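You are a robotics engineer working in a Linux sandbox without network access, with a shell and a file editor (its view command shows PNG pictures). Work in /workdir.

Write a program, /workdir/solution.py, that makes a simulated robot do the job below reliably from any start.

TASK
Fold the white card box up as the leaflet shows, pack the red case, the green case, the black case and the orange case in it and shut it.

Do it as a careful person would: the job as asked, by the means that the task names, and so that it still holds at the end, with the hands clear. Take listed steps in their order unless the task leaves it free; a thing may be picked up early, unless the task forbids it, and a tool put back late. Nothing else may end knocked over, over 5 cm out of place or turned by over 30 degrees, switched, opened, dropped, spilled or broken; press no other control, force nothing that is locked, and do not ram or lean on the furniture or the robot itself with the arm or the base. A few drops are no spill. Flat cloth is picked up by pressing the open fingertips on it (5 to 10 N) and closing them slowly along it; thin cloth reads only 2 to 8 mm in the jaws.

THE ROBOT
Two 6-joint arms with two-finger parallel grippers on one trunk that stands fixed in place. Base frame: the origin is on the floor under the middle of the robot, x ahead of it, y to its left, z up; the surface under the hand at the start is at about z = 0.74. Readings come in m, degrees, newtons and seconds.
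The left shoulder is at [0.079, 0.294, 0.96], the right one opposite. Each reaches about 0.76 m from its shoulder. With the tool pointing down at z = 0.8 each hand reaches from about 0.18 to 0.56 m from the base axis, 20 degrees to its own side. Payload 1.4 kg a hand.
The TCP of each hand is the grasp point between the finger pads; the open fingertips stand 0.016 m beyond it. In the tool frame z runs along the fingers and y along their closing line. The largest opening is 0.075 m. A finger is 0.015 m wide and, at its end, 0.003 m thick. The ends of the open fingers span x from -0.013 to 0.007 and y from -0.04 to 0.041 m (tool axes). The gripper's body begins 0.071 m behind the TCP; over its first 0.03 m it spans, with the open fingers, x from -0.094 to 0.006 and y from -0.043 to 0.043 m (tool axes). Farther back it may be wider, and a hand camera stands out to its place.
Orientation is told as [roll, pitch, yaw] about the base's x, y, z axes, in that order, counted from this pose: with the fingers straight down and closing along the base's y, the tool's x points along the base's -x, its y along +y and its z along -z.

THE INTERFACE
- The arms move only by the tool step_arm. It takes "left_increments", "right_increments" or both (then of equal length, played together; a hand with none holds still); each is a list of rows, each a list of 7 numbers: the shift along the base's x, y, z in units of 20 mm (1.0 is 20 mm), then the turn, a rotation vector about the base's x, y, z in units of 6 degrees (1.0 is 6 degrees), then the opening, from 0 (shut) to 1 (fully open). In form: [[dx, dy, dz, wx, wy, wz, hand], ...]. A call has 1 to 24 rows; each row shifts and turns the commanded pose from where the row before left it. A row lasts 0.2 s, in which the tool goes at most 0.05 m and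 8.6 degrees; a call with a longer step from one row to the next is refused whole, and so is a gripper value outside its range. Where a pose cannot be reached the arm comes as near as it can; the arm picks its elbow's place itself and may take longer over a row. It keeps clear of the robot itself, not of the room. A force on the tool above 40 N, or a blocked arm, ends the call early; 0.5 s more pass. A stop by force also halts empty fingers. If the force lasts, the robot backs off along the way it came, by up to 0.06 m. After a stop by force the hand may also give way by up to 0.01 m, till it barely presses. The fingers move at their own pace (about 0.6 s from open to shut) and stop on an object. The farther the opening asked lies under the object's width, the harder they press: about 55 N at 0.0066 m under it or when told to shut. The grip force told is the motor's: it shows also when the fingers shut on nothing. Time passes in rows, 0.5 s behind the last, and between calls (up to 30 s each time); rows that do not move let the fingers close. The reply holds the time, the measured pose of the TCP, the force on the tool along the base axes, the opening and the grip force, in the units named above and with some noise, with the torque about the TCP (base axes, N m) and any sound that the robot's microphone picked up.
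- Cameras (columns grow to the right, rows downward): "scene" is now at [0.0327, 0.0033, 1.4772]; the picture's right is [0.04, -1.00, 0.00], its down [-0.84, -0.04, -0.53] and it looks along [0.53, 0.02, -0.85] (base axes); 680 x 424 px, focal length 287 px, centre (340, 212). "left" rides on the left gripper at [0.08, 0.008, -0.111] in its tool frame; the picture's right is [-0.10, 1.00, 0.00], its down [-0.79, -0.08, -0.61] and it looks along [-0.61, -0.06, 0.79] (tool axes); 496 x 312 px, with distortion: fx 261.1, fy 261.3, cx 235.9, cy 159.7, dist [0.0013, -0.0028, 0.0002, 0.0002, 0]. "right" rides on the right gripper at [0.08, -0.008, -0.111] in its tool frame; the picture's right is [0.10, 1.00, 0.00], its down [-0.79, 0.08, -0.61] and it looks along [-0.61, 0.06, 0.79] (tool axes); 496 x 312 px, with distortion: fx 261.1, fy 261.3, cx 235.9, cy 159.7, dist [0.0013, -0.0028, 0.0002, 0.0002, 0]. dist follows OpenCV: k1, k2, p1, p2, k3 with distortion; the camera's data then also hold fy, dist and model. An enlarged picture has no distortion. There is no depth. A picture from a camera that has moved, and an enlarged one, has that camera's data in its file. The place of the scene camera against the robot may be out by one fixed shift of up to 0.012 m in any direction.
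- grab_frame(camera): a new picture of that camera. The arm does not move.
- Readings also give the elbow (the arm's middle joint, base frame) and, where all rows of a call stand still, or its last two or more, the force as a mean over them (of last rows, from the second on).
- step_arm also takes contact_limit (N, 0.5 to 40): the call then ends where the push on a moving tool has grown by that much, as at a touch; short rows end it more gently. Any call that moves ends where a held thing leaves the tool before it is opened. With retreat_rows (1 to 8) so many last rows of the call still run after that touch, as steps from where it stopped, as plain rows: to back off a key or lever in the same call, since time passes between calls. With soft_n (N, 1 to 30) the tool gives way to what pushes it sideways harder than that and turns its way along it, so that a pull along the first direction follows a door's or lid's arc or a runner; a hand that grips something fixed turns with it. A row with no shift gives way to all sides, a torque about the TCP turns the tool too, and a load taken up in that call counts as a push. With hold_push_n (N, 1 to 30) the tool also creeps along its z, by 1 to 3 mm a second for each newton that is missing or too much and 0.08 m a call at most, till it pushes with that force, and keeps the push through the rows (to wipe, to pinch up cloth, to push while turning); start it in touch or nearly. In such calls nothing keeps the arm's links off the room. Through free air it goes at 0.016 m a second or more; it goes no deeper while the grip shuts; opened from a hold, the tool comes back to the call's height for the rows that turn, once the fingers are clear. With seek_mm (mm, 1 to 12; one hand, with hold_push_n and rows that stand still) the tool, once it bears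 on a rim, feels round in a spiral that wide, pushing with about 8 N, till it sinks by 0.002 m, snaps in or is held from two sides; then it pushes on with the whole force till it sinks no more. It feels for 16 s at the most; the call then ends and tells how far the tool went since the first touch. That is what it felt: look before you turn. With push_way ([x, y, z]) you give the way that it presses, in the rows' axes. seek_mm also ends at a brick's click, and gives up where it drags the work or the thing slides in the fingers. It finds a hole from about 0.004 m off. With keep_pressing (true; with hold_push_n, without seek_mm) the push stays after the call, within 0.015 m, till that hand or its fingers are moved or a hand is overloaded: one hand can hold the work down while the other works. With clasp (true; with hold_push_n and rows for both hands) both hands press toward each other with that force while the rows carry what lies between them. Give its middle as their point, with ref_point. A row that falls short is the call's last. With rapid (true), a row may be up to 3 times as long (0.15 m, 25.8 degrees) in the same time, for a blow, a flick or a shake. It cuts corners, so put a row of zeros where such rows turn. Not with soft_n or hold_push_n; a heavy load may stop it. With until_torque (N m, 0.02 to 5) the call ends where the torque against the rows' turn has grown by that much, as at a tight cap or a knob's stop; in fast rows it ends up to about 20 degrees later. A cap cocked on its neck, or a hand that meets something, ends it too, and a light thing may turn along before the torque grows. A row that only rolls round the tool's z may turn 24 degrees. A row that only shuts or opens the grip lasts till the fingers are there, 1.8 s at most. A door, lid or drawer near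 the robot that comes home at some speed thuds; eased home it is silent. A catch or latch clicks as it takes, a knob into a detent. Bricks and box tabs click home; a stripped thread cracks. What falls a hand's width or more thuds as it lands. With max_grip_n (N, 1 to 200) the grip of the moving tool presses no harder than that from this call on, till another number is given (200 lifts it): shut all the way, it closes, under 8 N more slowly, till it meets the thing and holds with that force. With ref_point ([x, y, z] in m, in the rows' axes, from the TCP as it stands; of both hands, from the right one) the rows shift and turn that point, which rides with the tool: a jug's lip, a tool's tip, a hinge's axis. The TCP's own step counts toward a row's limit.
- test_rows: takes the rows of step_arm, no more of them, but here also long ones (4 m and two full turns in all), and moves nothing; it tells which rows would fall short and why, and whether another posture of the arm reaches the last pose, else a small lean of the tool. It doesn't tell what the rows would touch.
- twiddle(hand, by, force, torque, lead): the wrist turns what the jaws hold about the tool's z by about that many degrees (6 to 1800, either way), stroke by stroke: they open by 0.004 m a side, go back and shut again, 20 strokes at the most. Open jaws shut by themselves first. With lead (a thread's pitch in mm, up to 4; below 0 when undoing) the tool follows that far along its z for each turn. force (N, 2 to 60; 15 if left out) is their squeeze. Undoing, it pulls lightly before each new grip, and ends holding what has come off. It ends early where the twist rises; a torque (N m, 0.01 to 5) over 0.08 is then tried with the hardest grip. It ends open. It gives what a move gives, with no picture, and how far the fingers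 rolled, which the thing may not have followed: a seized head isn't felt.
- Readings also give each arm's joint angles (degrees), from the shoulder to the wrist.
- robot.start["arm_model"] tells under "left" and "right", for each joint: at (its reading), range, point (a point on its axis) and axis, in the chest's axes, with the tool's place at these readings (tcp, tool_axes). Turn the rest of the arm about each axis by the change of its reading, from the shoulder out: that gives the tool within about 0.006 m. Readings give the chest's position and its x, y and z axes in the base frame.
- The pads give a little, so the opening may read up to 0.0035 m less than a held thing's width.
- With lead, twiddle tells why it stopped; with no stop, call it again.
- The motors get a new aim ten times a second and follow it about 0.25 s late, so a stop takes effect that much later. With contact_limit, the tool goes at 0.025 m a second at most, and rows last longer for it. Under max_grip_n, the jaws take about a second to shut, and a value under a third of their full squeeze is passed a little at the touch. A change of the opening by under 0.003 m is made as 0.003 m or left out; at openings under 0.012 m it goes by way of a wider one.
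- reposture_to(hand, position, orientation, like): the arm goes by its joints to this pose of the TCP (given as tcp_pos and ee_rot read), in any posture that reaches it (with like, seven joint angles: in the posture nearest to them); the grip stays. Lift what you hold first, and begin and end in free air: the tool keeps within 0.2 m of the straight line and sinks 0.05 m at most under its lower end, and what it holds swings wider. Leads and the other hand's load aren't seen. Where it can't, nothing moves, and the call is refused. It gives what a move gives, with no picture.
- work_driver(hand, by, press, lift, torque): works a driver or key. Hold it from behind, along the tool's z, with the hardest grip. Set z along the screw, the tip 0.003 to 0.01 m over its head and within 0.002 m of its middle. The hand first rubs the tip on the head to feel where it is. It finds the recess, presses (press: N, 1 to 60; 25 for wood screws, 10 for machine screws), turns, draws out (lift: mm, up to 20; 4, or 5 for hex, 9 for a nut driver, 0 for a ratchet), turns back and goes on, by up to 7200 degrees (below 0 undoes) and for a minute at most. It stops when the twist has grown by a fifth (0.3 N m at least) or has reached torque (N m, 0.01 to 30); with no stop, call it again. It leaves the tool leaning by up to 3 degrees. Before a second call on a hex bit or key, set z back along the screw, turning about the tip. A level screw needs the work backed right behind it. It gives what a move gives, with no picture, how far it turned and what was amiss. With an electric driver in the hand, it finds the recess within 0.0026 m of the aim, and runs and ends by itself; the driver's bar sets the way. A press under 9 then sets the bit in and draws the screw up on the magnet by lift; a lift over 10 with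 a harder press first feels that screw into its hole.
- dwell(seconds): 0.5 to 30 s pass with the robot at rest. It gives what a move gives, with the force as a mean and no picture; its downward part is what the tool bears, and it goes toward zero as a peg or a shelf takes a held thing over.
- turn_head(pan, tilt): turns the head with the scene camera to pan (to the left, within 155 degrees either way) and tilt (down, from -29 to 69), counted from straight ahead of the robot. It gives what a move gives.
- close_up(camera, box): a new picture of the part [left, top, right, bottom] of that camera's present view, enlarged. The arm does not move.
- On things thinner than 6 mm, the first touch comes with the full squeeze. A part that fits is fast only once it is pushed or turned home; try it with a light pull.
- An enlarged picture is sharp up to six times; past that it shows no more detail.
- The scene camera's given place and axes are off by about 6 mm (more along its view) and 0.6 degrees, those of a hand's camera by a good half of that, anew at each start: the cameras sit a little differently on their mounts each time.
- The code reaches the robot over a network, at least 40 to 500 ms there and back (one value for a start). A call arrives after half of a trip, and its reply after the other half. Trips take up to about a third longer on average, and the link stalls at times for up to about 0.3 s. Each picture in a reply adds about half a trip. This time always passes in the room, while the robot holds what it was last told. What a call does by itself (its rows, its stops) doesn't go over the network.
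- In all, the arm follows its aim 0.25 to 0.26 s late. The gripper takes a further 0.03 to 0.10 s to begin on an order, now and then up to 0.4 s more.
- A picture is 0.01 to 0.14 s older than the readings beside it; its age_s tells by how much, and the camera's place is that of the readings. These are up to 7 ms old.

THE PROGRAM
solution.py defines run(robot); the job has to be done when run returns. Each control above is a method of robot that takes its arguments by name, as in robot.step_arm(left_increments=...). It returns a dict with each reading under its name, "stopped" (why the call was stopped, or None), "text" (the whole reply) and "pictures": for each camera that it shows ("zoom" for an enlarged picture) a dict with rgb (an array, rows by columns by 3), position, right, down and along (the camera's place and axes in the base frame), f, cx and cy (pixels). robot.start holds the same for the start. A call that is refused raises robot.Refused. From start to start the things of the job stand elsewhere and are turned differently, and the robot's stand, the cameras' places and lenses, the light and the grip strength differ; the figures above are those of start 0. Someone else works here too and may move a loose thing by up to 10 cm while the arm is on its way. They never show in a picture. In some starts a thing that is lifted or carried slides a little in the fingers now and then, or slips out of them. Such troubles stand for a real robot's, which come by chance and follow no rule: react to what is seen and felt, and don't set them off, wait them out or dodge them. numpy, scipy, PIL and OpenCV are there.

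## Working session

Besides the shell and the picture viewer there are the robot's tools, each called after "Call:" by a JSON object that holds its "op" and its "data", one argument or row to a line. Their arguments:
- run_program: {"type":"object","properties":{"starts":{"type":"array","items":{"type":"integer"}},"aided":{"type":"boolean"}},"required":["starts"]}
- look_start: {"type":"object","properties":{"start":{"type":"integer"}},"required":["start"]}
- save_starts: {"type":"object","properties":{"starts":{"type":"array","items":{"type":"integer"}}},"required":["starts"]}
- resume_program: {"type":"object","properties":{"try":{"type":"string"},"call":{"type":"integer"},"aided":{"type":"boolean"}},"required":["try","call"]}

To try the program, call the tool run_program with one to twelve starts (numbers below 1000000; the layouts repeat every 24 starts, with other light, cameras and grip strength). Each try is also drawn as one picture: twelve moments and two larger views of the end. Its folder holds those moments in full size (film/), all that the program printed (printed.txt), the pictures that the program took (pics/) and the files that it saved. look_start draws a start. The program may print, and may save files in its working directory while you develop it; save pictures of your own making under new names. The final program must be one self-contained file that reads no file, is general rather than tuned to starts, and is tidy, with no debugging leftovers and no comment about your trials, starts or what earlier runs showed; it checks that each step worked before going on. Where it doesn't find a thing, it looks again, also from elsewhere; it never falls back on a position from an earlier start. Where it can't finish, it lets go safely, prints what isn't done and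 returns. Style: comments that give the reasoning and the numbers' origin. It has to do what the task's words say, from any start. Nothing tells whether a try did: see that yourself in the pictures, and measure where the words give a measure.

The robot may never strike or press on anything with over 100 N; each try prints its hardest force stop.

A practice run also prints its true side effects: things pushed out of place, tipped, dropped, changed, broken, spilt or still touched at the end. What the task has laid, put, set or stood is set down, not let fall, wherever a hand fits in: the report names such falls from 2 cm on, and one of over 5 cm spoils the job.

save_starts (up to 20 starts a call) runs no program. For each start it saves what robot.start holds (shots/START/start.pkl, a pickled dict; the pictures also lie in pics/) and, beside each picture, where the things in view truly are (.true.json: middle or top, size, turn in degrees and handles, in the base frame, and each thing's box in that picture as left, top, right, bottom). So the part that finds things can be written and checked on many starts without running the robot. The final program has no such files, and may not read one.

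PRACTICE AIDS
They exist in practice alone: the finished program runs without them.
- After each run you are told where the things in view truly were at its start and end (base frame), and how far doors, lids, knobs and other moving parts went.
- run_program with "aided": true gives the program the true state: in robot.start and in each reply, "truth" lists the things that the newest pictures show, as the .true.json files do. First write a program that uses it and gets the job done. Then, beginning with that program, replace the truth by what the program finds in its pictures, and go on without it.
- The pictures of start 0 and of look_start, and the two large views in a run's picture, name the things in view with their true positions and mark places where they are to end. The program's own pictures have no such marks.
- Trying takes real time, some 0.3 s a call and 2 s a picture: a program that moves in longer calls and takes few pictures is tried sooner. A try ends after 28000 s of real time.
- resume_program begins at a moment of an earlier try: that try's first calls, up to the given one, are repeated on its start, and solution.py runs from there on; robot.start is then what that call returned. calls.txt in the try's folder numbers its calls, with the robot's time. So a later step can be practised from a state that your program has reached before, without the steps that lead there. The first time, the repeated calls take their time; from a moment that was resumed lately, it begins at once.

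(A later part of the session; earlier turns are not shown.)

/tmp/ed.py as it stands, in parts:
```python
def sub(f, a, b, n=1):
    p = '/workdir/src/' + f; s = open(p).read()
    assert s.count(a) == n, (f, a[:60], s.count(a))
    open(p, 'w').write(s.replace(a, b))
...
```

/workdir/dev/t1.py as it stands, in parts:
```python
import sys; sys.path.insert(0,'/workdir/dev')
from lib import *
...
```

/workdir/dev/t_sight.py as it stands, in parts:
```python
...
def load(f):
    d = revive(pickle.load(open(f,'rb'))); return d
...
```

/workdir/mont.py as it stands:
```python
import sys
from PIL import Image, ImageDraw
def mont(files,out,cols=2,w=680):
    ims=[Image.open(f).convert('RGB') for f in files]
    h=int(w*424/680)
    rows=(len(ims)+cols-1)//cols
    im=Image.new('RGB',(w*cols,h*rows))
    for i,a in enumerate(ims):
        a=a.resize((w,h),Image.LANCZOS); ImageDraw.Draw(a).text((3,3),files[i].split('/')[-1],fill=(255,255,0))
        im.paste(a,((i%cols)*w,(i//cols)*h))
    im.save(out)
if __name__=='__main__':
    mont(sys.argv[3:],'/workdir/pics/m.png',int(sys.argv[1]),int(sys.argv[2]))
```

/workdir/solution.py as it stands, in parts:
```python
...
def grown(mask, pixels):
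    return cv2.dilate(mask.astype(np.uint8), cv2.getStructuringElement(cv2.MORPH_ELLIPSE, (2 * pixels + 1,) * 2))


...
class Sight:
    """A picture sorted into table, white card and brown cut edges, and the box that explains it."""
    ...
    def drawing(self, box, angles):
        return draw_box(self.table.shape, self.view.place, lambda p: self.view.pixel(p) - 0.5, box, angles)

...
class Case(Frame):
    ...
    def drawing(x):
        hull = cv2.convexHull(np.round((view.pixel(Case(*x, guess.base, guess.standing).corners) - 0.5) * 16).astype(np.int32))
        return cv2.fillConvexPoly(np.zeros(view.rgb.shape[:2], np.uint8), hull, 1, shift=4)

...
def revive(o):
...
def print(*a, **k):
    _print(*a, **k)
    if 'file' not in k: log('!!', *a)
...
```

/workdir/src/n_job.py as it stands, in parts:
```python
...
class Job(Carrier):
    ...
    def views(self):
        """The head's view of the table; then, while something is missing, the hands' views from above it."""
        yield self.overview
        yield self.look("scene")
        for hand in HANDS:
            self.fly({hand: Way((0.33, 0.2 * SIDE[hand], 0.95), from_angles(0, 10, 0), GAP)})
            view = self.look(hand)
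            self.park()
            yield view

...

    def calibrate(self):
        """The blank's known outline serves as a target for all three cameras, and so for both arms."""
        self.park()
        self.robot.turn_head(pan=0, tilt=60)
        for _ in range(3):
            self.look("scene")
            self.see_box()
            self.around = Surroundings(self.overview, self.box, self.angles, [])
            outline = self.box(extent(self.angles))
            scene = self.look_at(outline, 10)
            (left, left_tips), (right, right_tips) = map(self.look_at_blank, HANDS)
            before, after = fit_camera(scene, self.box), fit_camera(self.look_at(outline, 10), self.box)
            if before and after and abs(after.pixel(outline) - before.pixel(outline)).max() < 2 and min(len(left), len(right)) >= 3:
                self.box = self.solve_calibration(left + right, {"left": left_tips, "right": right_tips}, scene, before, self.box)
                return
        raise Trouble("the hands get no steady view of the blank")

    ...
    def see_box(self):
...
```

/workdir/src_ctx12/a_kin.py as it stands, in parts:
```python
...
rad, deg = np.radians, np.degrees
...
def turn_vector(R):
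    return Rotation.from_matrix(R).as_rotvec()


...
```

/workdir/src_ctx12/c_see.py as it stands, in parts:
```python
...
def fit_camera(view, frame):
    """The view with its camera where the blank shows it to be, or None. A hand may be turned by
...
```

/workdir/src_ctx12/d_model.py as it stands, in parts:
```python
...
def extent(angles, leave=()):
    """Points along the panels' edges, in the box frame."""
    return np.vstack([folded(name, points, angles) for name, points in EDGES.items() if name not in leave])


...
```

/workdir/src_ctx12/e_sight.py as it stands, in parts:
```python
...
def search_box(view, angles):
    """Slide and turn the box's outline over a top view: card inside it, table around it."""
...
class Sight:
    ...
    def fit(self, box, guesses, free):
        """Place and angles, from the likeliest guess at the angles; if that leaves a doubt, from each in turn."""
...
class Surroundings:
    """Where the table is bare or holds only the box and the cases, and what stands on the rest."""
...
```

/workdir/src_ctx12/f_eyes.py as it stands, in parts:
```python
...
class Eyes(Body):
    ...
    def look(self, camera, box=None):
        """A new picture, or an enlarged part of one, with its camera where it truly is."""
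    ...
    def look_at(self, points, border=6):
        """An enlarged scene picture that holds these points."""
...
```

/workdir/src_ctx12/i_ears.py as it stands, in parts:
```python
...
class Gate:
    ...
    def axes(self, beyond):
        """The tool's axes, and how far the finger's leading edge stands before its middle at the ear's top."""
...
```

```bash
cd /workdir && cat runs/110_start10/log.txt | cut -c1-150; ls runs/110_start10 runs/110_start10/pics | tr '\n' ' '; cat src/e_sight.py
```

```text
 s1 (0.4553, 0.1012, 0.2) [-22.7  -6.1   0.2] [1.43 0.15] 
 s2 (0.4585, 0.1010, 0.2) [-19.5  -6.2   0.2] [1.12 0.16] 
 s3 (0.4569, 0.1010, 0.3) [-21.1  -6.3   0.3] [1.23 0.14] 
 s4 (0.4540, 0.1009, 0.1) [-24.   -6.3   0.1] [1.54 0.24] 
!! Giving up: the box is not to be seen. Not done: left side, right side, left front ear, right front ear, left back ear, right back ear, wall top, fr
runs/110_start10: calls.txt film film.png log.txt pics printed.txt s01.pkl s01.png s02.pkl s02.png s03.pkl s03.png s04.pkl s04.png solution.py  runs/110_start10/pics: 000_left.json 000_left.png 000_right.json 000_right.png 000_scene.json 000_scene.png 005_scene.json 005_scene.png 006_zoom.json 006_zoom.png 007_scene.json 007_scene.png 008_zoom.json 008_zoom.png 011_left.json 011_left.png 015_zoom.json 015_zoom.png 018_right.json 018_right.png 022_zoom.json 022_zoom.png 

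# ---------------------------------------------------------------- seeing the box

def facets(name):
    """Corners, middles, outward normals and kinds (1 white, 2 brown cut edge) of a flat panel's facets."""
    outline, up = PANELS[name][3], np.array([0, 0, CARD / 2])
    creases = [PANELS[n][1:3] for n in PANELS if n != "floor" and name in (n, PANELS[n][0])]
    found = [(outline + s * up, s * unit(up), 1) for s in (1, -1)]
    for a, b in zip(outline, np.roll(outline, -1, 0)):
        normal = unit(np.cross(b - a, up))
        creased = any(abs((a - middle) @ out) + abs((b - middle) @ out) < 0.001 for middle, out in creases)
        found.append((np.array([a + up, b + up, b - up, a - up]), normal * np.sign(normal @ (a - outline.mean(0))), 2 - creased))
    corners, normals, kinds = zip(*found)
    starts = np.cumsum([0] + [len(c) for c in corners])
    return np.vstack(corners), starts, np.array([c.mean(0) for c in corners]), np.array(normals), kinds


FACETS = {name: facets(name) for name in PANELS}


def draw_box(shape, eye, to_pixel, box, angles):
    """Paint the facets that face the eye, the lowest first, which is near enough from above."""
    canvas, found = np.zeros(shape, np.uint8), []
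    for name, (corners, starts, middles, normals, kinds) in FACETS.items():
        R, t = folding(name, angles)
        middles, uv = middles @ R.T + t, np.round(to_pixel(box(corners @ R.T + t)) * 16).astype(np.int32)
        for i in np.nonzero(((box.local(eye) - middles) * (normals @ R.T)).sum(1) > 0)[0]:
            found.append((middles[i, 2], uv[starts[i]:starts[i + 1]], kinds[i]))
    for _, uv, kind in sorted(found, key=lambda facet: facet[0]):
        cv2.fillConvexPoly(canvas, uv, kind, shift=4)
    return canvas


def grown(mask, pixels):
    return cv2.dilate(mask.astype(np.uint8), cv2.getStructuringElement(cv2.MORPH_ELLIPSE, (2 * pixels + 1,) * 2))


def search_box(view, angles):
    """Slide and turn the box's outline over a top view: card inside it, table around it."""
    cell, half = 0.004, 72
    x, y = np.arange(-0.1, 1.0, cell), np.arange(-0.7, 0.7, cell)
    top = view.top_view(x, y, TABLE + CARD)
    table = blueness(top) > 0.17
    seen = (~table & (top[..., 0] > 2.0 * view.table_colour[0])).astype(np.float32) - table
    best = (-1, None)
    for yaw in rad(np.arange(0, 360, 3)):
        box = Frame(0.42, 0, yaw)
        shape = draw_box((2 * half + 1,) * 2, view.place,
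                         lambda p: (view.ground(p, TABLE + CARD) - box.origin)[:, 1::-1] / cell + half, box, angles) > 0
        ring, band = grown(shape, 3) * ~shape, grown(~shape, 3) * shape
        pattern = (0.2 * shape / shape.sum() + 0.4 * band / band.sum() - 0.4 * ring / ring.sum()).astype(np.float32)
        _, score, _, (j, i) = cv2.minMaxLoc(cv2.matchTemplate(seen, pattern, cv2.TM_CCORR))
        if score > best[0]:
            best = (score, Frame(x[i + half], y[j + half], yaw))
    return best[1]


def align(difference, x, steps, blurs):
    """Gauss-Newton steps that shrink a blurred difference between a drawing and a picture.

    A number that changes nothing in the drawing keeps its value.
    """
    def blurred(x, blur):
        layers = cv2.resize(difference(x).astype(np.float32), None, fx=0.5, fy=0.5, interpolation=cv2.INTER_AREA)
        return cv2.GaussianBlur(layers, (0, 0), blur).ravel()

    for blur in blurs:
        moves = np.diag(steps) * blur * 0.7
        J = np.array([blurred(x + d, blur) - blurred(x - d, blur) for d in moves]) / 2
        x = x - np.clip(np.linalg.solve(J @ J.T + 0.3 * np.eye(len(x)), J @ blurred(x, blur)), -3, 3) @ moves
    return x


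class Sight:
    """A picture sorted into table, white card and brown cut edges, and the box that explains it."""

    def __init__(self, view):
        self.view, blue, red = view, blueness(view.smooth), view.smooth[..., 0]
        table, card = blueness(view.table_colour), np.median(blue[red >= np.percentile(red, 92)])
        self.table = np.clip((blue - card) / (table - card) * 3 - 1, 0, 1) * (view.smooth[..., 2] > view.smooth[..., 1])
        warm = cv2.GaussianBlur(np.maximum(card - blue, 0), (0, 0), 1)
        thin = cv2.morphologyEx(warm, cv2.MORPH_TOPHAT, cv2.getStructuringElement(cv2.MORPH_ELLIPSE, (11, 11)))
        self.brown = np.clip(thin / 0.1, 0, 1)
        bright = np.clip(red / view.table_colour[0] - 1.3, 0, 1)
        self.white = bright * (1 - self.table) * np.clip(1.5 - abs(blue - card) / 0.1, 0, 1)

    def drawing(self, box, angles):
        return draw_box(self.table.shape, self.view.place, lambda p: self.view.pixel(p) - 0.5, box, angles)

    def score(self, box, angles):
        kinds = self.drawing(box, angles)
        return (self.white - self.table)[kinds == 1].sum() + (4 * self.brown - self.table)[kinds == 2].sum()

    def misfit(self, box, angles):
        """Table inside the outline and card just outside it, in pixels for each pixel of its length."""
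        shape = self.drawing(box, angles) > 0
        inside, around = grown(~shape, 2) == 0, grown(shape, 12) > grown(shape, 2)
        length = max((grown(shape, 1) > shape).sum(), 1)
        return self.table[inside].sum() / length, self.white[around].sum() / length

    def refine(self, box, angles, free, blurs):
        # Other things say nothing about the outline, and a cut edge doesn't look brown beside the table.
        known = np.clip(self.table + self.white + self.brown, 0, 1)
        inland = 1.5 * (1 - cv2.dilate(self.table, np.ones((7, 7))))

        def difference(x):
            kinds = self.drawing(Frame(*x[:3]), {**angles, **dict(zip(free, x[3:]))})
            return np.dstack([known * ((kinds == 0) - self.table), inland * ((kinds == 2) - self.brown)])

        x = align(difference, np.r_[box.x, box.y, box.yaw, [angles.get(name, 0) for name in free]],
                  [0.001, 0.001, 0.008] + [2.0] * len(free), blurs)
        return Frame(*x[:3]), {**angles, **dict(zip(free, np.maximum(x[3:], 0)))}

    def match(self, box, guesses, free):
        for blurs in ((5, 5, 3), (3, 2, 2)):
            angles = max(guesses, key=lambda guess: self.score(box, guess))
            box, angles = self.refine(box, angles, free if blurs[0] < 5 else [], blurs)
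        return self.refine(box, angles, free, (2, 1, 1, 1))

    def fit(self, box, guesses, free):
        """Place and angles, from the likeliest guess at the angles; if that leaves a doubt, from each in turn."""
        best = self.match(box, guesses, free)
        for guess in guesses[1:]:
            if not 0.25 < sum(self.misfit(*best)) < 20:
                break
            best = max(best, self.match(box, [guess], free), key=lambda fit: self.score(*fit))
        return best


# ---------------------------------------------------------------- seeing the cases
# Colours as shares of red, green and blue, once the picture is balanced on the table's colour.

CASE, CASE_HEIGHT = 0.038, 0.018
TABLE_COLOUR = np.array([0.29, 0.41, 0.57])
SHARES = {"red": (0.585, 0.205, 0.21), "green": (0.24, 0.47, 0.29), "black": (0.33, 0.33, 0.34), "orange": (0.53, 0.315, 0.155)}
CUBE = np.array([(x, y, z) for z in (1, 0) for x, y in ((-.5, -.5), (-.5, .5), (.5, .5), (.5, -.5))])


class Case(Frame):
    """A case that lies flat, or stands on a narrow face."""

    def __init__(self, x, y, yaw, base=0.0, standing=False):
        super().__init__(x, y, yaw, base)
        self.standing, self.period = standing, np.pi if standing else np.pi / 2
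        self.corners = self(CUBE * ((CASE_HEIGHT, CASE, CASE) if standing else (CASE, CASE, CASE_HEIGHT)))

    def rim(self):
        """Points round its top."""
        return np.insert(rim_points(self.corners[:4, :2], 0.006, 0.004, 0)[0], 2, self.corners[0, 2], axis=1)


def likeness(rgb, table_colour, name, tint=0.0, dark=1.22):
    """From 0 to 1, how much each pixel looks like this case; its sides take a tint from the table.

    The black case shares its hue with the card, so its channels must also add up to less than dark.
    """
    rgb = rgb / table_colour * TABLE_COLOUR
    total = rgb.sum(-1) + 1e-3
    off, bluer = rgb / total[..., None] - SHARES[name], TABLE_COLOUR / TABLE_COLOUR.sum() - SHARES[name]
    off = np.linalg.norm(off - np.clip(off @ bluer / (bluer @ bluer), -tint / 2, tint)[..., None] * bluer, axis=-1)
    return np.clip(2.2 - off / 0.035, 0, 1) * (np.clip(5.5 - 5 * total / dark, 0, 1) if name == "black" else 1)


def search_case(view, name, front):
    """The middles of the likeliest patches of this colour and of a case's size, beyond the table's front edge."""
    cell, found = 0.002, []
    x, y = np.arange(front - 0.005, 0.9, cell), np.arange(-0.54, 0.54, cell)
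    like = likeness(view.top_view(x, y, TABLE + 0.012), view.table_colour, name)
    radius = np.hypot(*np.mgrid[-18:19, -18:19]) * cell
    disc, ring = radius < 0.018, (radius > 0.03) & (radius < 0.036)
    match = cv2.filter2D(like.astype(np.float32), -1, disc / disc.sum() - 1.2 * ring / ring.sum(), borderType=cv2.BORDER_CONSTANT)
    for _ in range(5):
        _, score, _, (j, i) = cv2.minMaxLoc(match)
        if score > 0.3:
            found.append((x[i], y[j], TABLE))
        cv2.circle(match, (j, i), 16, 0, -1)
    return np.reshape(found, (-1, 3))


def fit_case(view, name, guess):
    """The place and turn of a case, or None if it isn't about where it is guessed to be."""
    def drawing(x):
        hull = cv2.convexHull(np.round((view.pixel(Case(*x, guess.base, guess.standing).corners) - 0.5) * 16).astype(np.int32))
        return cv2.fillConvexPoly(np.zeros(view.rgb.shape[:2], np.uint8), hull, 1, shift=4)

    # The gold print is filled in, and what lies over 25 mm from the expected outline is left out.
    # In the box the black case's channels add up to 0.65, those of the darkest card to 0.85.
    size = np.linalg.norm(view.pixel(guess(0.001, 0, 0)) - view.pixel(guess(0, 0.001, 0))) / np.sqrt(2)
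    x = np.array([guess.x, guess.y, guess.yaw])
    like = likeness(view.smooth, view.table_colour, name, 0.25, 0.79 if guess.base else 1.22) * grown(drawing(x), int(25 * size))
    parts, count = ndi.label(ndi.binary_fill_holes(cv2.morphologyEx(like, cv2.MORPH_CLOSE, np.ones((int(3 * size) | 1,) * 2)) > 0.5))
    if count == 0:
        return None
    patch = (parts == np.argmax(ndi.sum(drawing(x), parts, range(1, count + 1))) + 1).astype(np.float32)
    x = align(lambda x: drawing(x) - patch, x, [0.001, 0.001, 1e-6], (6, 6, 4))
    x[2] = min(np.arange(0, guess.period, rad(10)), key=lambda yaw: abs(drawing([*x[:2], yaw]) - patch).sum())
    x = align(lambda x: drawing(x) - patch, x, [0.001, 0.001, 0.04], (3, 2, 1, 1))
    wrong = abs(drawing(x) - patch).sum() / max(drawing(x).sum(), 1)
    log('    fit', name, 'standing' * guess.standing, Frame(*x), round(wrong, 2))  #dev
    x[2] = guess.yaw + wrap(x[2] - guess.yaw, guess.period)
    return Case(*x, guess.base, guess.standing) if wrong < 0.22 and drawing(x).any() else None


def see_again(view, name, case, least):
    """A case near its known place. Where a wall or a finger spoils its outline, the right colour on this share of its top will do."""
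    top = np.array(list(product(np.linspace(0.13, 0.87, 7), repeat=2))) @ (case.corners[[1, 3]] - case.corners[0]) + case.corners[0]
    share = likeness(view.colour(view.pixel(top)[None]), view.table_colour, name, 0.25).mean()
    log('    share', round(share, 2))  #dev
    return fit_case(view, name, case) or (case if share > least else None)


def top_edge(view, name, start, along):
    """How far the top of a case reaches from a point on it, along a level line that leads away from the camera."""
    steps = np.arange(0, 0.04, 0.001)
    points = start + np.outer(steps, along) + np.outer([-0.006, 0, 0.006], np.cross(along, [0, 0, 1]))[:, None]
    like = likeness(view.colour(view.pixel(points)), view.table_colour, name, 0.25, 1.0)
    return steps[np.cumsum(like.mean(0) - 0.2).argmax()] if like.mean() > 0.05 else None


# ---------------------------------------------------------------- seeing what else is there

class Surroundings:
    """Where the table is bare or holds only the box and the cases, and what stands on the rest."""

    CELL = 0.005

    def __init__(self, view, box, angles, cases):
        x, y = np.arange(0.05, 0.95, self.CELL), np.arange(-0.62, 0.62, self.CELL)
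        self.corner = np.array([x[0], y[0]])

        def cell(points):
            return (view.ground(points, TABLE)[:, :2] - self.corner)[:, ::-1] / self.CELL

        top = view.top_view(x, y, TABLE)
        table = (blueness(top) > 0.15) & (top[..., 2] > top[..., 1])
        ours = draw_box(table.shape, view.place, cell, box, angles)
        for case in cases:
            cv2.circle(ours, tuple(cell(case.corners).mean(0).round().astype(int).tolist()), 6, 1, -1)
        parts, _ = ndi.label(table)
        table = parts == np.bincount(parts[parts > 0]).argmax()
        bare = table | (grown(ours, 3) > 0)
        self.front = x[np.argmax(table[:, abs(y) < 0.4].mean(1) > 0.25)]
        bare[x < self.front + 0.015] = True
        taken = cv2.morphologyEx(1 - bare.astype(np.uint8), cv2.MORPH_OPEN, np.ones((2, 2))) > 0
        self.free = ndi.distance_transform_edt(~taken) * self.CELL
        # A thing can be no taller than its picture allows: the point above its rim must be taken too.
        rim = np.argwhere(taken & (grown(~taken, 1) > 0))[::2] * self.CELL + self.corner
        points = np.vstack([np.c_[rim, np.full(len(rim), TABLE + z)] for z in (0.008, 0.03, 0.055, 0.08, 0.11)])
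        self.points = points[(self.clearance(view.ground(points, TABLE)) < 0.004) & (abs(points[:, 1] + 0.02) < 0.48) & (points[:, 0] < 0.82)]

    def clearance(self, points):
        i, j = ((np.atleast_2d(points)[:, :2] - self.corner) / self.CELL).T
        return ndi.map_coordinates(self.free, [i, j], order=1)
```

```bash
cd /workdir && cat > dev/t_s10.py <<'EOF'
import sys; sys.path.insert(0,'/workdir')
from solution import *
d = revive(pickle.load(open(sys.argv[1],'rb')))
v=d['view']; s=Sight(v); k=s.drawing(d['box'],d['angles'])
im=v.rgb.copy(); e=(grown(k>0,1)>0)&(k==0); im[e]=(255,0,0)
out=np.hstack([im, np.dstack([s.brown,s.white,s.table])*255]).astype(np.uint8)
Image.fromarray(out).resize((out.shape[1]*2//3,out.shape[0]*2//3)).save('pics/m.png'); print(v.table_colour, out.shape)
EOF
python3 dev/t_s10.py runs/110_start10/s01.pkl; cat src/f_eyes.py | sed -n 1,120p
```

```text
[ 56.31  80.4  105.41] (424, 1360, 3)


# ---------------------------------------------------------------- cameras and their calibration

APEX = np.array([[0.006, 0.0385, -0.0005], [0.006, -0.0385, -0.0005]])   # open fingertips in a hand picture


class Eyes(Body):
    """The body with its cameras."""

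    def __init__(self, robot):
        super().__init__(robot)
        self.mount = {}
        for h in HANDS:
            view, (p, R) = View(robot.start["pictures"][h]), self.arm[h].told
            self.mount[h] = ((view.place - p) @ R, R.T @ view.axes)
        self.scene_error = np.zeros(6)
        self.overview = None
        self.table_colour = {camera: 255 * TABLE_COLOUR for camera in HANDS + ("scene",)}

    def look(self, camera, box=None):
        """A new picture, or an enlarged part of one, with its camera where it truly is."""
        if box is None:
            view = View(self.robot.grab_frame(camera=camera)["pictures"][camera])
        else:
            view = View(self.robot.close_up(camera=camera, box=[int(b) for b in box])["pictures"]["zoom"])
        # Colours are judged against the table's; a picture without table takes that camera's last one.
        table = view.smooth[(blueness(view.smooth) > 0.2) & (view.smooth[..., 2] > view.smooth[..., 1])]
        if len(table) > 3000:
            self.table_colour[camera] = np.median(table, axis=0)
        view.table_colour = self.table_colour[camera]
        if camera == "scene":
            view.place, view.axes = view.place + self.scene_error[:3], turn(self.scene_error[3:]) @ view.axes
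            if box is None:
                self.overview = view
        else:
            p, R = self.arm[camera].pose()
            view.place, view.axes = p + R @ self.mount[camera][0], R @ self.mount[camera][1]
        return view

    def look_at(self, points, border=6):
        """An enlarged scene picture that holds these points."""
        uv = self.overview.pixel(np.atleast_2d(points))
        size = np.array(self.overview.rgb.shape[1::-1])
        middle, half = (uv.min(0) + uv.max(0)) / 2, (uv.max(0) - uv.min(0)) / 2 + border
        half = size * np.clip((half / size).max(), 1 / 12, 0.5)
        middle = np.clip(middle, half, size - half)
        return self.look("scene", np.r_[middle - half, middle + half])

    def see_fingertips(self, hand, view, blank):
        """The directions to both open fingertips in a hand's camera, if they stand before white card."""
        expected = (APEX - self.mount[hand][0]) @ self.mount[hand][1]
        behind = blank.local(view.ground(view.place + expected @ view.axes.T, TABLE))
        if min(cv2.pointPolygonTest(OUTLINE.astype(np.float32), tuple(p[:2]), True) for p in behind) < 0.015:
            return None
        view = self.look(hand, (140, 100, 340, 225))
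        expected = expected[:, :2] / expected[:, 2:]
        found = [finger_apex(view, uv) for uv in expected * view.f + view.centre]
        if any(uv is None for uv in found):
            return None
        found = (np.array(found) - view.centre) / view.f
        return found if abs(np.diff(found - expected, axis=0)).max() < 0.03 else None

    def solve_calibration(self, shots, tips, scene, fitted, blank):
        """Joint offsets, arm feet and camera mounts that fit the views of the blank; gives its true place.

        Each shot holds a hand's joint angles and the view fitted to the blank at its presumed
        place; scene is the head's view as told, and fitted the same one fitted to the blank.
        """
        def model(h, x):
            """The offsets turn a hand by degrees, yet at mid-reach its fingertips lie within
            millimetres of their reading: the arm's foot is shifted to match."""
            q = inverse(h, np.array([0.35, 0.3 * SIDE[h], 0.85]), DOWN)
            (a, A), (b, B) = forward(h, q), forward(h, q + x[:6])
            return x[:6], x[6:9] + (a - A @ TIP) - (b - B @ TIP), self.mount[h][0] + x[9:12], turn(x[12:]) @ self.mount[h][1]

        def miss(place, axes, view, box):
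            return np.r_[place - box(blank.local(view.place)), turn_vector(axes @ (box.R @ blank.R.T @ view.axes).T)]

        def misses(x):
            box, out = Frame(*x[36:]), []
            models = {h: model(h, part) for h, part in zip(HANDS, x[:30].reshape(2, 15))}
            for (h, q, view), weight in zip(shots, weights):
                offset, shift, eye, eye_axes = models[h]
                p, R = forward(h, q + offset + sag(h, q))
                out.append(weight @ miss(p + shift + R @ eye, R @ eye_axes, view, box))
            out.append(sureness(fitted.spread) @ miss(scene.place + x[30:33], turn(x[33:36]) @ scene.axes, fitted, box))
            for h in HANDS:
                if tips[h]:
                    d = (APEX - models[h][2]) @ models[h][3]
                    out.append((d[:, :2] / d[:, 2:] - np.median(tips[h], axis=0)).ravel() / 0.002)
            return np.r_[np.concatenate(out), x[:36] / np.r_[usual, usual, np.full(3, 0.008), np.full(3, 0.01)]]

        # The usual sizes of these errors, in radians and metres.
        usual = np.r_[rad([0.4, 0.4, 0.4, 2.5, 2.5, 2.5]), 0.002, 0.002, 0.002, 0.0025, 0.0025, 0.004, np.full(3, 0.005)]
        weights = [sureness(view.spread + joint_play(h, q, view.place)) for h, q, view in shots]
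        fit = least_squares(misses, np.r_[np.zeros(36), blank.x, blank.y, blank.yaw], loss="soft_l1", f_scale=2, x_scale=0.01)
        sizes = np.linalg.norm(fit.fun[:6 * len(shots)].reshape(-1, 6), axis=1)
        log('cal', sizes, {h: len(t) for h, t in tips.items()})  #dev
        if sizes.max() > 9 and len(shots) > 6:
            return self.solve_calibration(shots[:sizes.argmax()] + shots[sizes.argmax() + 1:], tips, scene, fitted, blank)
        for h, part in zip(HANDS, fit.x[:30].reshape(2, 15)):
            arm = self.arm[h]
            arm.offset, arm.shift, *self.mount[h] = model(h, part)
            arm.goal = Way(*arm.pose(), arm.goal.gap)
            log('  ', deg(arm.offset), arm.shift * 1000, part[9:12] * 1000)  #dev
        self.scene_error = fit.x[30:36]
        log('   scene', self.scene_error[:3] * 1000, deg(self.scene_error[3:]), fit.fun[6 * len(shots):][:6])  #dev
        return Frame(*fit.x[36:])


def joint_play(hand, q, place):
    """The spread of a hand camera's pose that comes from the play of the joints."""
    points, axes, _, _ = chain(hand, q)
    play = np.c_[np.cross(axes, place - points), axes].T * rad([0.15, 0.08, 0.08, 0.1, 0.1, 0.1])
    return play @ play.T + np.diag([3e-4] * 3 + [1e-3] * 3) ** 2


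def sureness(spread):
    return np.linalg.cholesky(np.linalg.inv(spread)).T
```

View /workdir/pics/m.png

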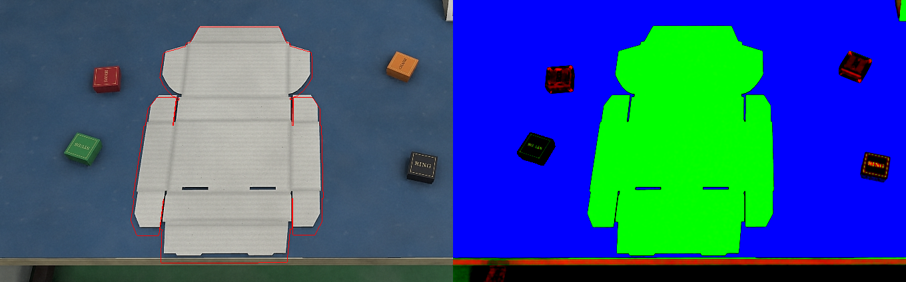

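```bash
cd /workdir && sed -n '/^def fit_camera/,/^def finger_apex/p' src/c_see.py; sed -n '/^def find_edges/,/^def fit_camera/p' src/c_see.py | head -50; grep -h "scene" runs/110_*/log.txt runs/100_*/log.txt | cut -c1-100; cat >> dev/t_s10.py <<'EOF'
f=fit_camera(v,d['box']); print(f and ((f.place-v.place)*1000, deg(turn_vector(f.axes@v.axes.T))))
EOF
python3 dev/t_s10.py runs/110_start10/s01.pkl
```

```text
def fit_camera(view, frame):
    """The view with its camera where the blank shows it to be, or None. A hand may be turned by
    6 degrees against its reading, so the fit starts from several sides."""
    best = (80, None)
    for nudge in rad([(0, 0, 0), (4, 0, 0), (-4, 0, 0), (0, 4, 0), (0, -4, 0), (0, 0, 6), (0, 0, -6)]):
        trial = copy(view)
        trial.axes = view.axes @ turn(nudge)
        count = fit_rim(trial, frame, (24, 14, 8, 4, 3))
        if count > best[0] and np.linalg.norm(trial.place - view.place) < 0.045:
            best = (count, trial)
        if best[0] > 140:
            break
    log('  rim', best[0])  #dev
    return best[1]


def finger_apex(view, guess):
   scene [ 6.91 -2.64  1.97] [0.19 0.78 0.06] [-0.    0.    0.   -0.08 -0.13 -0.02]
   scene [-5.35 -3.25 12.79] [0.24 0.28 0.46] [ 0.    0.   -0.03 -0.04 -0.05 -0.06]
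   scene [10.15 -0.75  3.25] [0.53 0.52 0.33] [-0.01  0.    0.   -0.09 -0.15 -0.02]
   scene [13.26  5.64  7.46] [-0.55  0.02  0.35] [-0.01 -0.01 -0.    0.25 -0.09  0.07]
   scene [10.45  1.98  3.14] [ 0.02 -0.8  -0.36] [-0.01 -0.    0.    0.02 -0.01  0.02]
   scene [-0.43 -5.32 -1.26] [ 0.27 -0.4  -0.31] [ 0.    0.    0.   -0.07  0.1  -0.  ]
   scene [5.35 0.11 7.92] [-0.16  0.14 -0.27] [-0.   -0.   -0.01  0.01 -0.12  0.07]
   scene [ 5.46 -7.38  9.31] [0.16 0.57 0.39] [-0.    0.   -0.01 -0.11 -0.12 -0.08]
   scene [  1.91 -12.79  16.98] [0.17 0.36 0.36] [-0.    0.01 -0.03 -0.15 -0.09 -0.09]
   scene [-2.61 -7.59  3.54] [0.34 0.15 0.03] [ 0.    0.   -0.02 -0.16  0.04 -0.07]
   scene [10.76 -2.31  5.46] [-0.25 -0.04 -0.8 ] [-0.01  0.   -0.    0.02 -0.09  0.03]
   scene [ 2.89 -2.89  1.72] [-0.56  0.15 -0.05] [-0.    0.    0.    0.04 -0.08  0.  ]
   scene [ 5.05 -7.18  9.32] [0.16 0.57 0.37] [-0.    0.   -0.01 -0.11 -0.12 -0.07]
   scene [ 2.8  -4.23  8.67] [ 0.25 -0.03 -0.27] [-0.    0.   -0.01 -0.07 -0.05 -0.03]
   scene [ 5.44 -1.98 -1.12] [-0.03  0.1   0.01] [-0.    0.    0.01 -0.01 -0.06  0.01]
   scene [  2.1  -12.86  16.98] [0.17 0.36 0.37] [-0.    0.01 -0.03 -0.15 -0.09 -0.1 ]
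   scene [-4.69 -5.95 13.16] [ 0.24 -0.18  0.34] [ 0.    0.   -0.03 -0.06 -0.08 -0.05]
[ 56.31  80.4  105.41] (424, 1360, 3)
(array([-16.92,   1.65,  15.08]), array([-0.22,  0.01, -0.07]))
```

```bash
cd /workdir && python3 - <<'EOF'
import sys
sys.path.insert(0,'/workdir/dev')
from ed import *
sub('n_job.py', '''    def calibrate(self):''', '''    def level_head(self):
        """The blank's size and shape in the picture tell the head camera's true height and tilt."""
        self.scene_error = np.zeros(6)
        box = search_box(self.look("scene"), self.angles)
        view = self.look_at(box(extent(self.angles)), 12)
        fitted = fit_camera(view, Sight(view).fit(box, [self.angles], [])[0])
        if fitted:
            self.scene_error = np.r_[0, 0, fitted.place[2] - view.place[2], turn_vector(fitted.axes @ view.axes.T)]

    def calibrate(self):''')
sub('n_job.py', '''            self.look("scene")
            self.see_box()
            self.around = Surroundings(self.overview, self.box, self.angles, [])''', '''            self.level_head()
            self.look("scene")
            self.see_box()
            self.around = Surroundings(self.overview, self.box, self.angles, [])''')
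sub('f_eyes.py', "self.scene_error = fit.x[30:36]", "self.scene_error = self.scene_error + fit.x[30:36]")
EOF
R=110_start15 ./ll.sh 15 19 | grep -v "^ s\|fit [bo]" | cut -c1-140; echo; R=110_start2 ./ll.sh 17 24 | grep -v "^ s\|fit [bor]" | cut -c1-140
```

```text
P15 call 596 t 1074 cpu 44: ['red'] 0
    share 0.99
    fit red  (0.3576, 0.3317, 62.8) 0.11
   seen red [-1.2 -0.7]
    share 0.97
    fit red  (0.3570, 0.3316, 63.6) 0.11
   seen red [-0.7 -0.1]
    share 0.97
    fit red  (0.3568, 0.3315, 64.2) 0.1
   seen red [-0.2 -0.2]
   came [-1. -2. -2.] [ 0.34  0.09  0.35 -0.73  0.15  0.68] droop [ 0.02 -0.11  0.06  0.22  0.24  0.05]
   in hand -3.0 height 5.9 pitch 0 miss [ 0.  0. -1.]
   down miss [-2.  1.  2.] [ 0.16 -0.57  0.56 -0.13  0.16  0.5 ] [ 1.  1.  1. -1.  1.  1.] [1.  0.6 5.4]
P16 call 614 t 1108 cpu 46: ['green'] 0
    share 0.88
    fit green  (0.6285, 0.3137, 33.6) 0.08
   seen green [ 1.2 -0.8]
    share 0.77
    fit green  (0.6265, 0.3128, 34.1) 0.11
   seen green [-2.  -0.8]
    share 0.84
    fit green  (0.6308, 0.3142, 34.2) 0.06
   seen green [4.3 1.3]
   came [-0.  2. -5.] [-0.24  0.08  1.08 -1.06 -0.16 -0.1 ] droop [ 0.06 -0.04 -0.25  0.41  0.24  0.14]
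   in hand -10.0 height 6.2 pitch -30 miss [-1. -0. -1.]
   down miss [-2.  1.  6.] [ 0.04 -1.1   0.56  0.57  0.12  0.33] [ 1.  1.  1. -1.  1.  1.] [0.9 0.2 5.2]
    share 0.79
    fit green  (0.4490, -0.0023, -1.7) 0.07
P17 call 640 t 1157 cpu 47: ['green'] 1
    share 0.63
    fit green  (0.4474, 0.0169, -0.2) 0.48
   seen green [0. 0.]
    share 0.42
    fit green  (0.4480, 0.0240, -1.5) 0.7
   seen green [0. 0.]
    share 0.21
    fit green  (0.4473, 0.0258, 2.3) 0.86
    fit green  (0.4533, -0.0001, -0.0) 0.93
   seen green None
!! Trying again: the green case has been moved
    fit green  (0.4488, -0.0023, -1.7) 0.07
P18 call 658 t 1186 cpu 48: ['green'] 2
    share 0.69
    fit green  (0.4482, 0.0189, 0.8) 0.48
   seen green [0. 0.]
    share 0.4
    fit green  (0.4482, 0.0247, -1.9) 0.7
   seen green [0. 0.]
    share 0.21
    fit green  (0.4470, 0.0261, 8.5) 0.9
    fit green  (0.4538, -0.0017, 1.1) 0.89
   seen green None
!! Trying again: the green case has been moved
    fit green  (0.4488, -0.0024, -2.2) 0.07
P19 call 676 t 1215 cpu 49: ['green'] 3

P17 call 650 t 943 cpu 49: ['red'] 0
    share 0.89
   seen red [-3.9  1.6]
    share 0.96
   seen red [ 0.2 -0.3]
    share 0.81
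   seen red [0.6 0.7]
   came [-2. -1.  0.] [-0.13 -0.5   0.78 -0.39 -0.66 -0.07] droop [-0.03  0.18 -0.05  0.02  0.1  -0.15]
   in hand -6.0 height 4.3 pitch 0 miss [ 0. -1.  0.]
   down miss [-1. -1.  3.] [ 0.05 -0.38  0.07  0.23 -0.25  0.29] [ 1.  1.  1. -1. -1.  1.] [-1.4  1.   2.3]
    share 0.93
P18 call 673 t 975 cpu 50: ['green'] 0
  draw left [0.76 0.07 0.76] [ 0.75 -0.25 -0.62] [ 0.32  0.95 -0.  ] [23.9  -7.95 15.  ] [-0.21  0.13  3.5 ]
[ 1.63 -0.07  2.72]
    fit green  (0.7348, 0.0757, 78.6) 0.09
P19 call 686 t 1004 cpu 52: ['green'] 1
  draw left [0.76 0.07 0.75] [ 0.75 -0.25 -0.62] [ 0.32  0.95 -0.  ] [29.55 -9.82 12.  ] [1.43 0.96 1.96]
[ 3.61 -0.49  6.46]
    fit green  (0.6870, 0.0921, 79.0) 0.09
P20 call 699 t 1034 cpu 54: ['green'] 2
  draw left [0.72 0.08 0.75] [ 0.67 -0.22 -0.71] [-0.06  0.93 -0.35] [ 29.95 -15.4   14.12] [2.14 1.88 3.56]
[-2.89  2.24 -1.63]
    fit green  (0.6248, 0.1136, 80.6) 0.09
P21 call 712 t 1062 cpu 56: ['green'] 3
    share 0.75
    fit green  (0.6223, 0.1133, 79.5) 0.11
   seen green [-2.5 -0.3]
    share 0.67
    fit green  (0.6202, 0.1134, 80.8) 0.14
   seen green [-2.1  0.1]
    share 0.66
    fit green  (0.6195, 0.1136, 82.1) 0.16
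   seen green [-0.7  0.2]
   came [-2.  3. -5.] [-0.18  0.38  0.3   0.15 -0.03 -0.08] droop [ 0.15  0.13 -0.25  0.01  0.16  0.01]
   in hand -7.0 height 3.7 pitch -30 miss [-1. -1.  0.]
   down miss [-2.  0.  1.] [ 0.03 -0.05 -0.19  0.65 -0.06  0.29] [ 1.    1.    1.   -1.    0.42  1.  ] [-2.4  0.7  4.3]
    share 0.79
    fit green  (0.4729, -0.0068, -0.4) 0.09
P22 call 734 t 1098 cpu 57: ['green'] 4
    share 0.49
    fit green  (0.4713, 0.0177, -2.9) 0.5
   seen green [0. 0.]
    share 0.15
    fit green  (0.4709, 0.0228, 7.5) 0.76
    fit green  (0.4728, -0.0050, 1.2) 0.98
   seen green None
!! Trying again: the green case has been moved
    fit green  (0.4726, -0.0068, -0.8) 0.08
P23 call 753 t 1122 cpu 59: ['green'] 5
    share 0.94
    fit green  (0.4708, -0.0103, -0.3) 0.1
   seen green [-1.8 -3.5]
    share 0.82
    fit green  (0.4705, -0.0162, 1.3) 0.16
   seen green [-0.3 -5.9]
    share 0.63
    fit green  (0.4702, -0.0219, 0.8) 0.24
   seen green [0. 0.]
   came [-0.  1. -3.] [-0.05  0.26  0.22 -0.32  0.16  0.24] droop [ 0.12  0.16 -0.21 -0.08  0.15 -0.02]
   in hand -13.0 height 3.6 pitch -30 miss [-1. -1. -0.]
   down miss [-1.  1. -1.] [-0.01  0.03  0.03  0.31  0.13  0.17] [ 1.  1.  1. -1.  1.  1.] [1.9 0.7 4.8]
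P24 call 778 t 1157 cpu 60: ['black'] 0
```

```bash
cd /workdir && sed -n '615,641p' runs/110_start15/calls.txt | tr '\n' ';'; ls runs/110_start15/pics | grep left.png | tail -32 | tr '\n' ' '; grep -h "in hand" runs/110_*/log.txt runs/101*/log.txt | awk '{print $3"/"$7}' | tr '\n' ' '; cat dev/t_slot.py
```

```text
615 1110.3 s test_rows;616 1114.4 s step_arm;617 1114.8 s grab_frame;618 1116.6 s step_arm;619 1117.7 s step_arm;620 1118.8 s step_arm;621 1119.9 s step_arm;622 1120.4 s grab_frame;623 1122.1 s step_arm;624 1122.5 s grab_frame;625 1126.3 s step_arm;626 1130.6 s step_arm;627 1134.9 s step_arm;628 1138.9 s step_arm;629 1140.0 s step_arm;630 1141.1 s step_arm;631 1141.5 s grab_frame;632 1145.0 s step_arm;633 1146.8 s step_arm;634 1148.3 s step_arm;635 1148.7 s test_rows;636 1152.8 s step_arm;637 1156.7 s step_arm;638 1157.1 s grab_frame;639 1157.8 s close_up;640 1159.0 s close_up;641 1159.8 s test_rows;000_left.png 011_left.png 016_left.png 021_left.png 026_left.png 030_left.png 035_left.png 040_left.png 650_left.png 652_left.png 654_left.png 658_left.png 668_left.png 673_left.png 675_left.png 682_left.png -4.0/0 -2.0/0 -3.0/0 -3.0/0 -3.0/0 -3.0/0 0.0/0 -8.0/-30 -4.0/0 -4.0/0 -2.0/0 -3.0/0 -3.0/0 -6.0/-15 -5.0/0 -5.0/-30 -2.0/0 -3.0/0 0.0/0 -3.0/0 -5.0/0 -1.0/0 0.0/0 -2.0/15 -11.0/0 4.0/-15 -1.0/0 -3.0/0 -3.0/0 -10.0/-30 -10.0/-30 -6.0/0 -7.0/-30 -13.0/-30 -2.0/0 -6.0/-15 -6.0/0 -2.0/0 -6.0/0 -4.0/0 -3.0/0 -4.0/-15 -2.0/0 1.0/0 -4.0/0 -1.0/0 0.0/0 -3.0/-15 -3.0/0 -2.0/0 -2.0/0 -2.0/0 -1.0/0 -2.0/0 -4.0/0 -3.0/0 -2.0/0 -2.0/0 import sys, pickle, glob
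sys.path.insert(0, '/workdir')
import solution as S
from solution import *
for run in sys.argv[1:]:
    last = {}
    for f in sorted(glob.glob(f'/workdir/runs/{run}/s*.pkl')):
        t = pickle.load(open(f, 'rb'))['truth']
        if not any(o['name'] == 'white card box' for o in t): continue
        b = true_box(t)[0]
        out = []
        for o in t:
            if o['name'].endswith(' case'):
                p = b.local(np.array(o['centre'])) * 1000
                if abs(p[0]) < 60 and abs(p[1]) < 85 and np.linalg.norm(p - last.get(o['name'], 999)) > 2.5:
                    last[o['name']] = p; out.append(f"{o['name'][:3]} {p.round()[:2]} {deg(wrap(rad(o['yaw']) - b.yaw, np.pi/2)):.0f}")
        if out: S._print(f[-7:-4], *out, end='; ')
    S._print()
```

```bash
cd /workdir && for s in 2 4 5 8 11 12 13 14 15; do python3 dev/t_slot.py 110_start$s; grep -h "in hand" runs/110_start$s/log.txt | awk '{print $3"/"$5"/"$7}' | tr '\n' ' '; echo; done; python3 mont.py 2 1000 runs/110_start15/pics/675_left.png runs/110_start15/pics/682_left.png runs/110_start15/pics/654_left.png runs/110_start15/pics/658_left.png
```

```text
s19 red [ 24. -30.] 0; s23 gre [-29. -31.] 0; s25 gre [-25. -31.] -1; s26 bla [-23.  28.] 1; s27 ora [30. 29.] 0; 
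-10.0/2.4/-30 -6.0/4.3/0 -7.0/3.7/-30 -13.0/3.6/-30 -2.0/5.4/0 -6.0/3.2/-15 
s20 red [25. 31.] 0; s21 gre [ 24. -30.] 0; s22 bla [-20.  31.] 0; s23 ora [-21. -29.] 0; 
-6.0/5.6/0 -2.0/3.8/0 -6.0/3.4/0 -4.0/5.0/0 -3.0/4.2/0 -4.0/4.7/-15 
s22 red [27. 32.] 0; s23 gre [ 29. -27.] 0; s24 bla [-20.  30.] 0; s25 ora [-15. -30.] 0; 
-2.0/6.3/0 1.0/2.8/0 -4.0/4.7/0 -1.0/3.9/0 0.0/4.3/0 -3.0/6.6/-15 
s22 red [ 27. -30.] 0; s23 gre [25. 29.] 0; s24 bla [-14. -31.] 0; s25 ora [-17.  30.] 0; 
-3.0/3.8/0 -2.0/4.7/0 -2.0/3.4/0 -2.0/3.2/0 -1.0/5.1/0 -2.0/3.1/0 -4.0/4.3/0 -3.0/4.9/0 
s19 red [27. 29.] 1; s20 gre [ 27. -30.] 1; s21 bla [-20.  29.] 1; s22 ora [-18. -29.] 0; 
-4.0/5.4/0 -2.0/5.2/0 -3.0/6.0/0 -3.0/6.6/0 -3.0/6.1/0 -3.0/5.2/0 0.0/3.7/0 
s22 red [30. 30.] -0; s23 gre [ 29. -29.] -1; s24 bla [-14.  30.] -1; s25 ora [-23. -31.] -0; 
-8.0/1.2/-30 -4.0/5.6/0 -4.0/5.6/0 -2.0/6.3/0 -3.0/4.8/0 -3.0/5.2/0 -6.0/6.1/-15 
s22 red [ 25. -32.] 0; s23 gre [26. 29.] -0; s24 bla [-19.  31.] -0; s25 ora [-22. -30.] -1; 
-5.0/3.3/0 -5.0/4.4/-30 -2.0/3.6/0 -3.0/5.8/0 0.0/3.7/0 -3.0/5.7/0 
s19 red [30. 30.] -1; s20 gre [ 30. -31.] 0; s21 bla [-11. -31.] 8; s22 bla [-15. -28.] -1; s23 ora [-17.  31.] -1; 
-5.0/5.1/0 -1.0/4.8/0 0.0/5.9/0 -2.0/6.9/15 -11.0/4.4/0 4.0/7.4/-15 -1.0/6.2/0 
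s17 red [29. 31.] 1; s18 gre [-29. -29.] -0; 
-3.0/6.9/0 -3.0/5.9/0 -10.0/6.2/-30 
```

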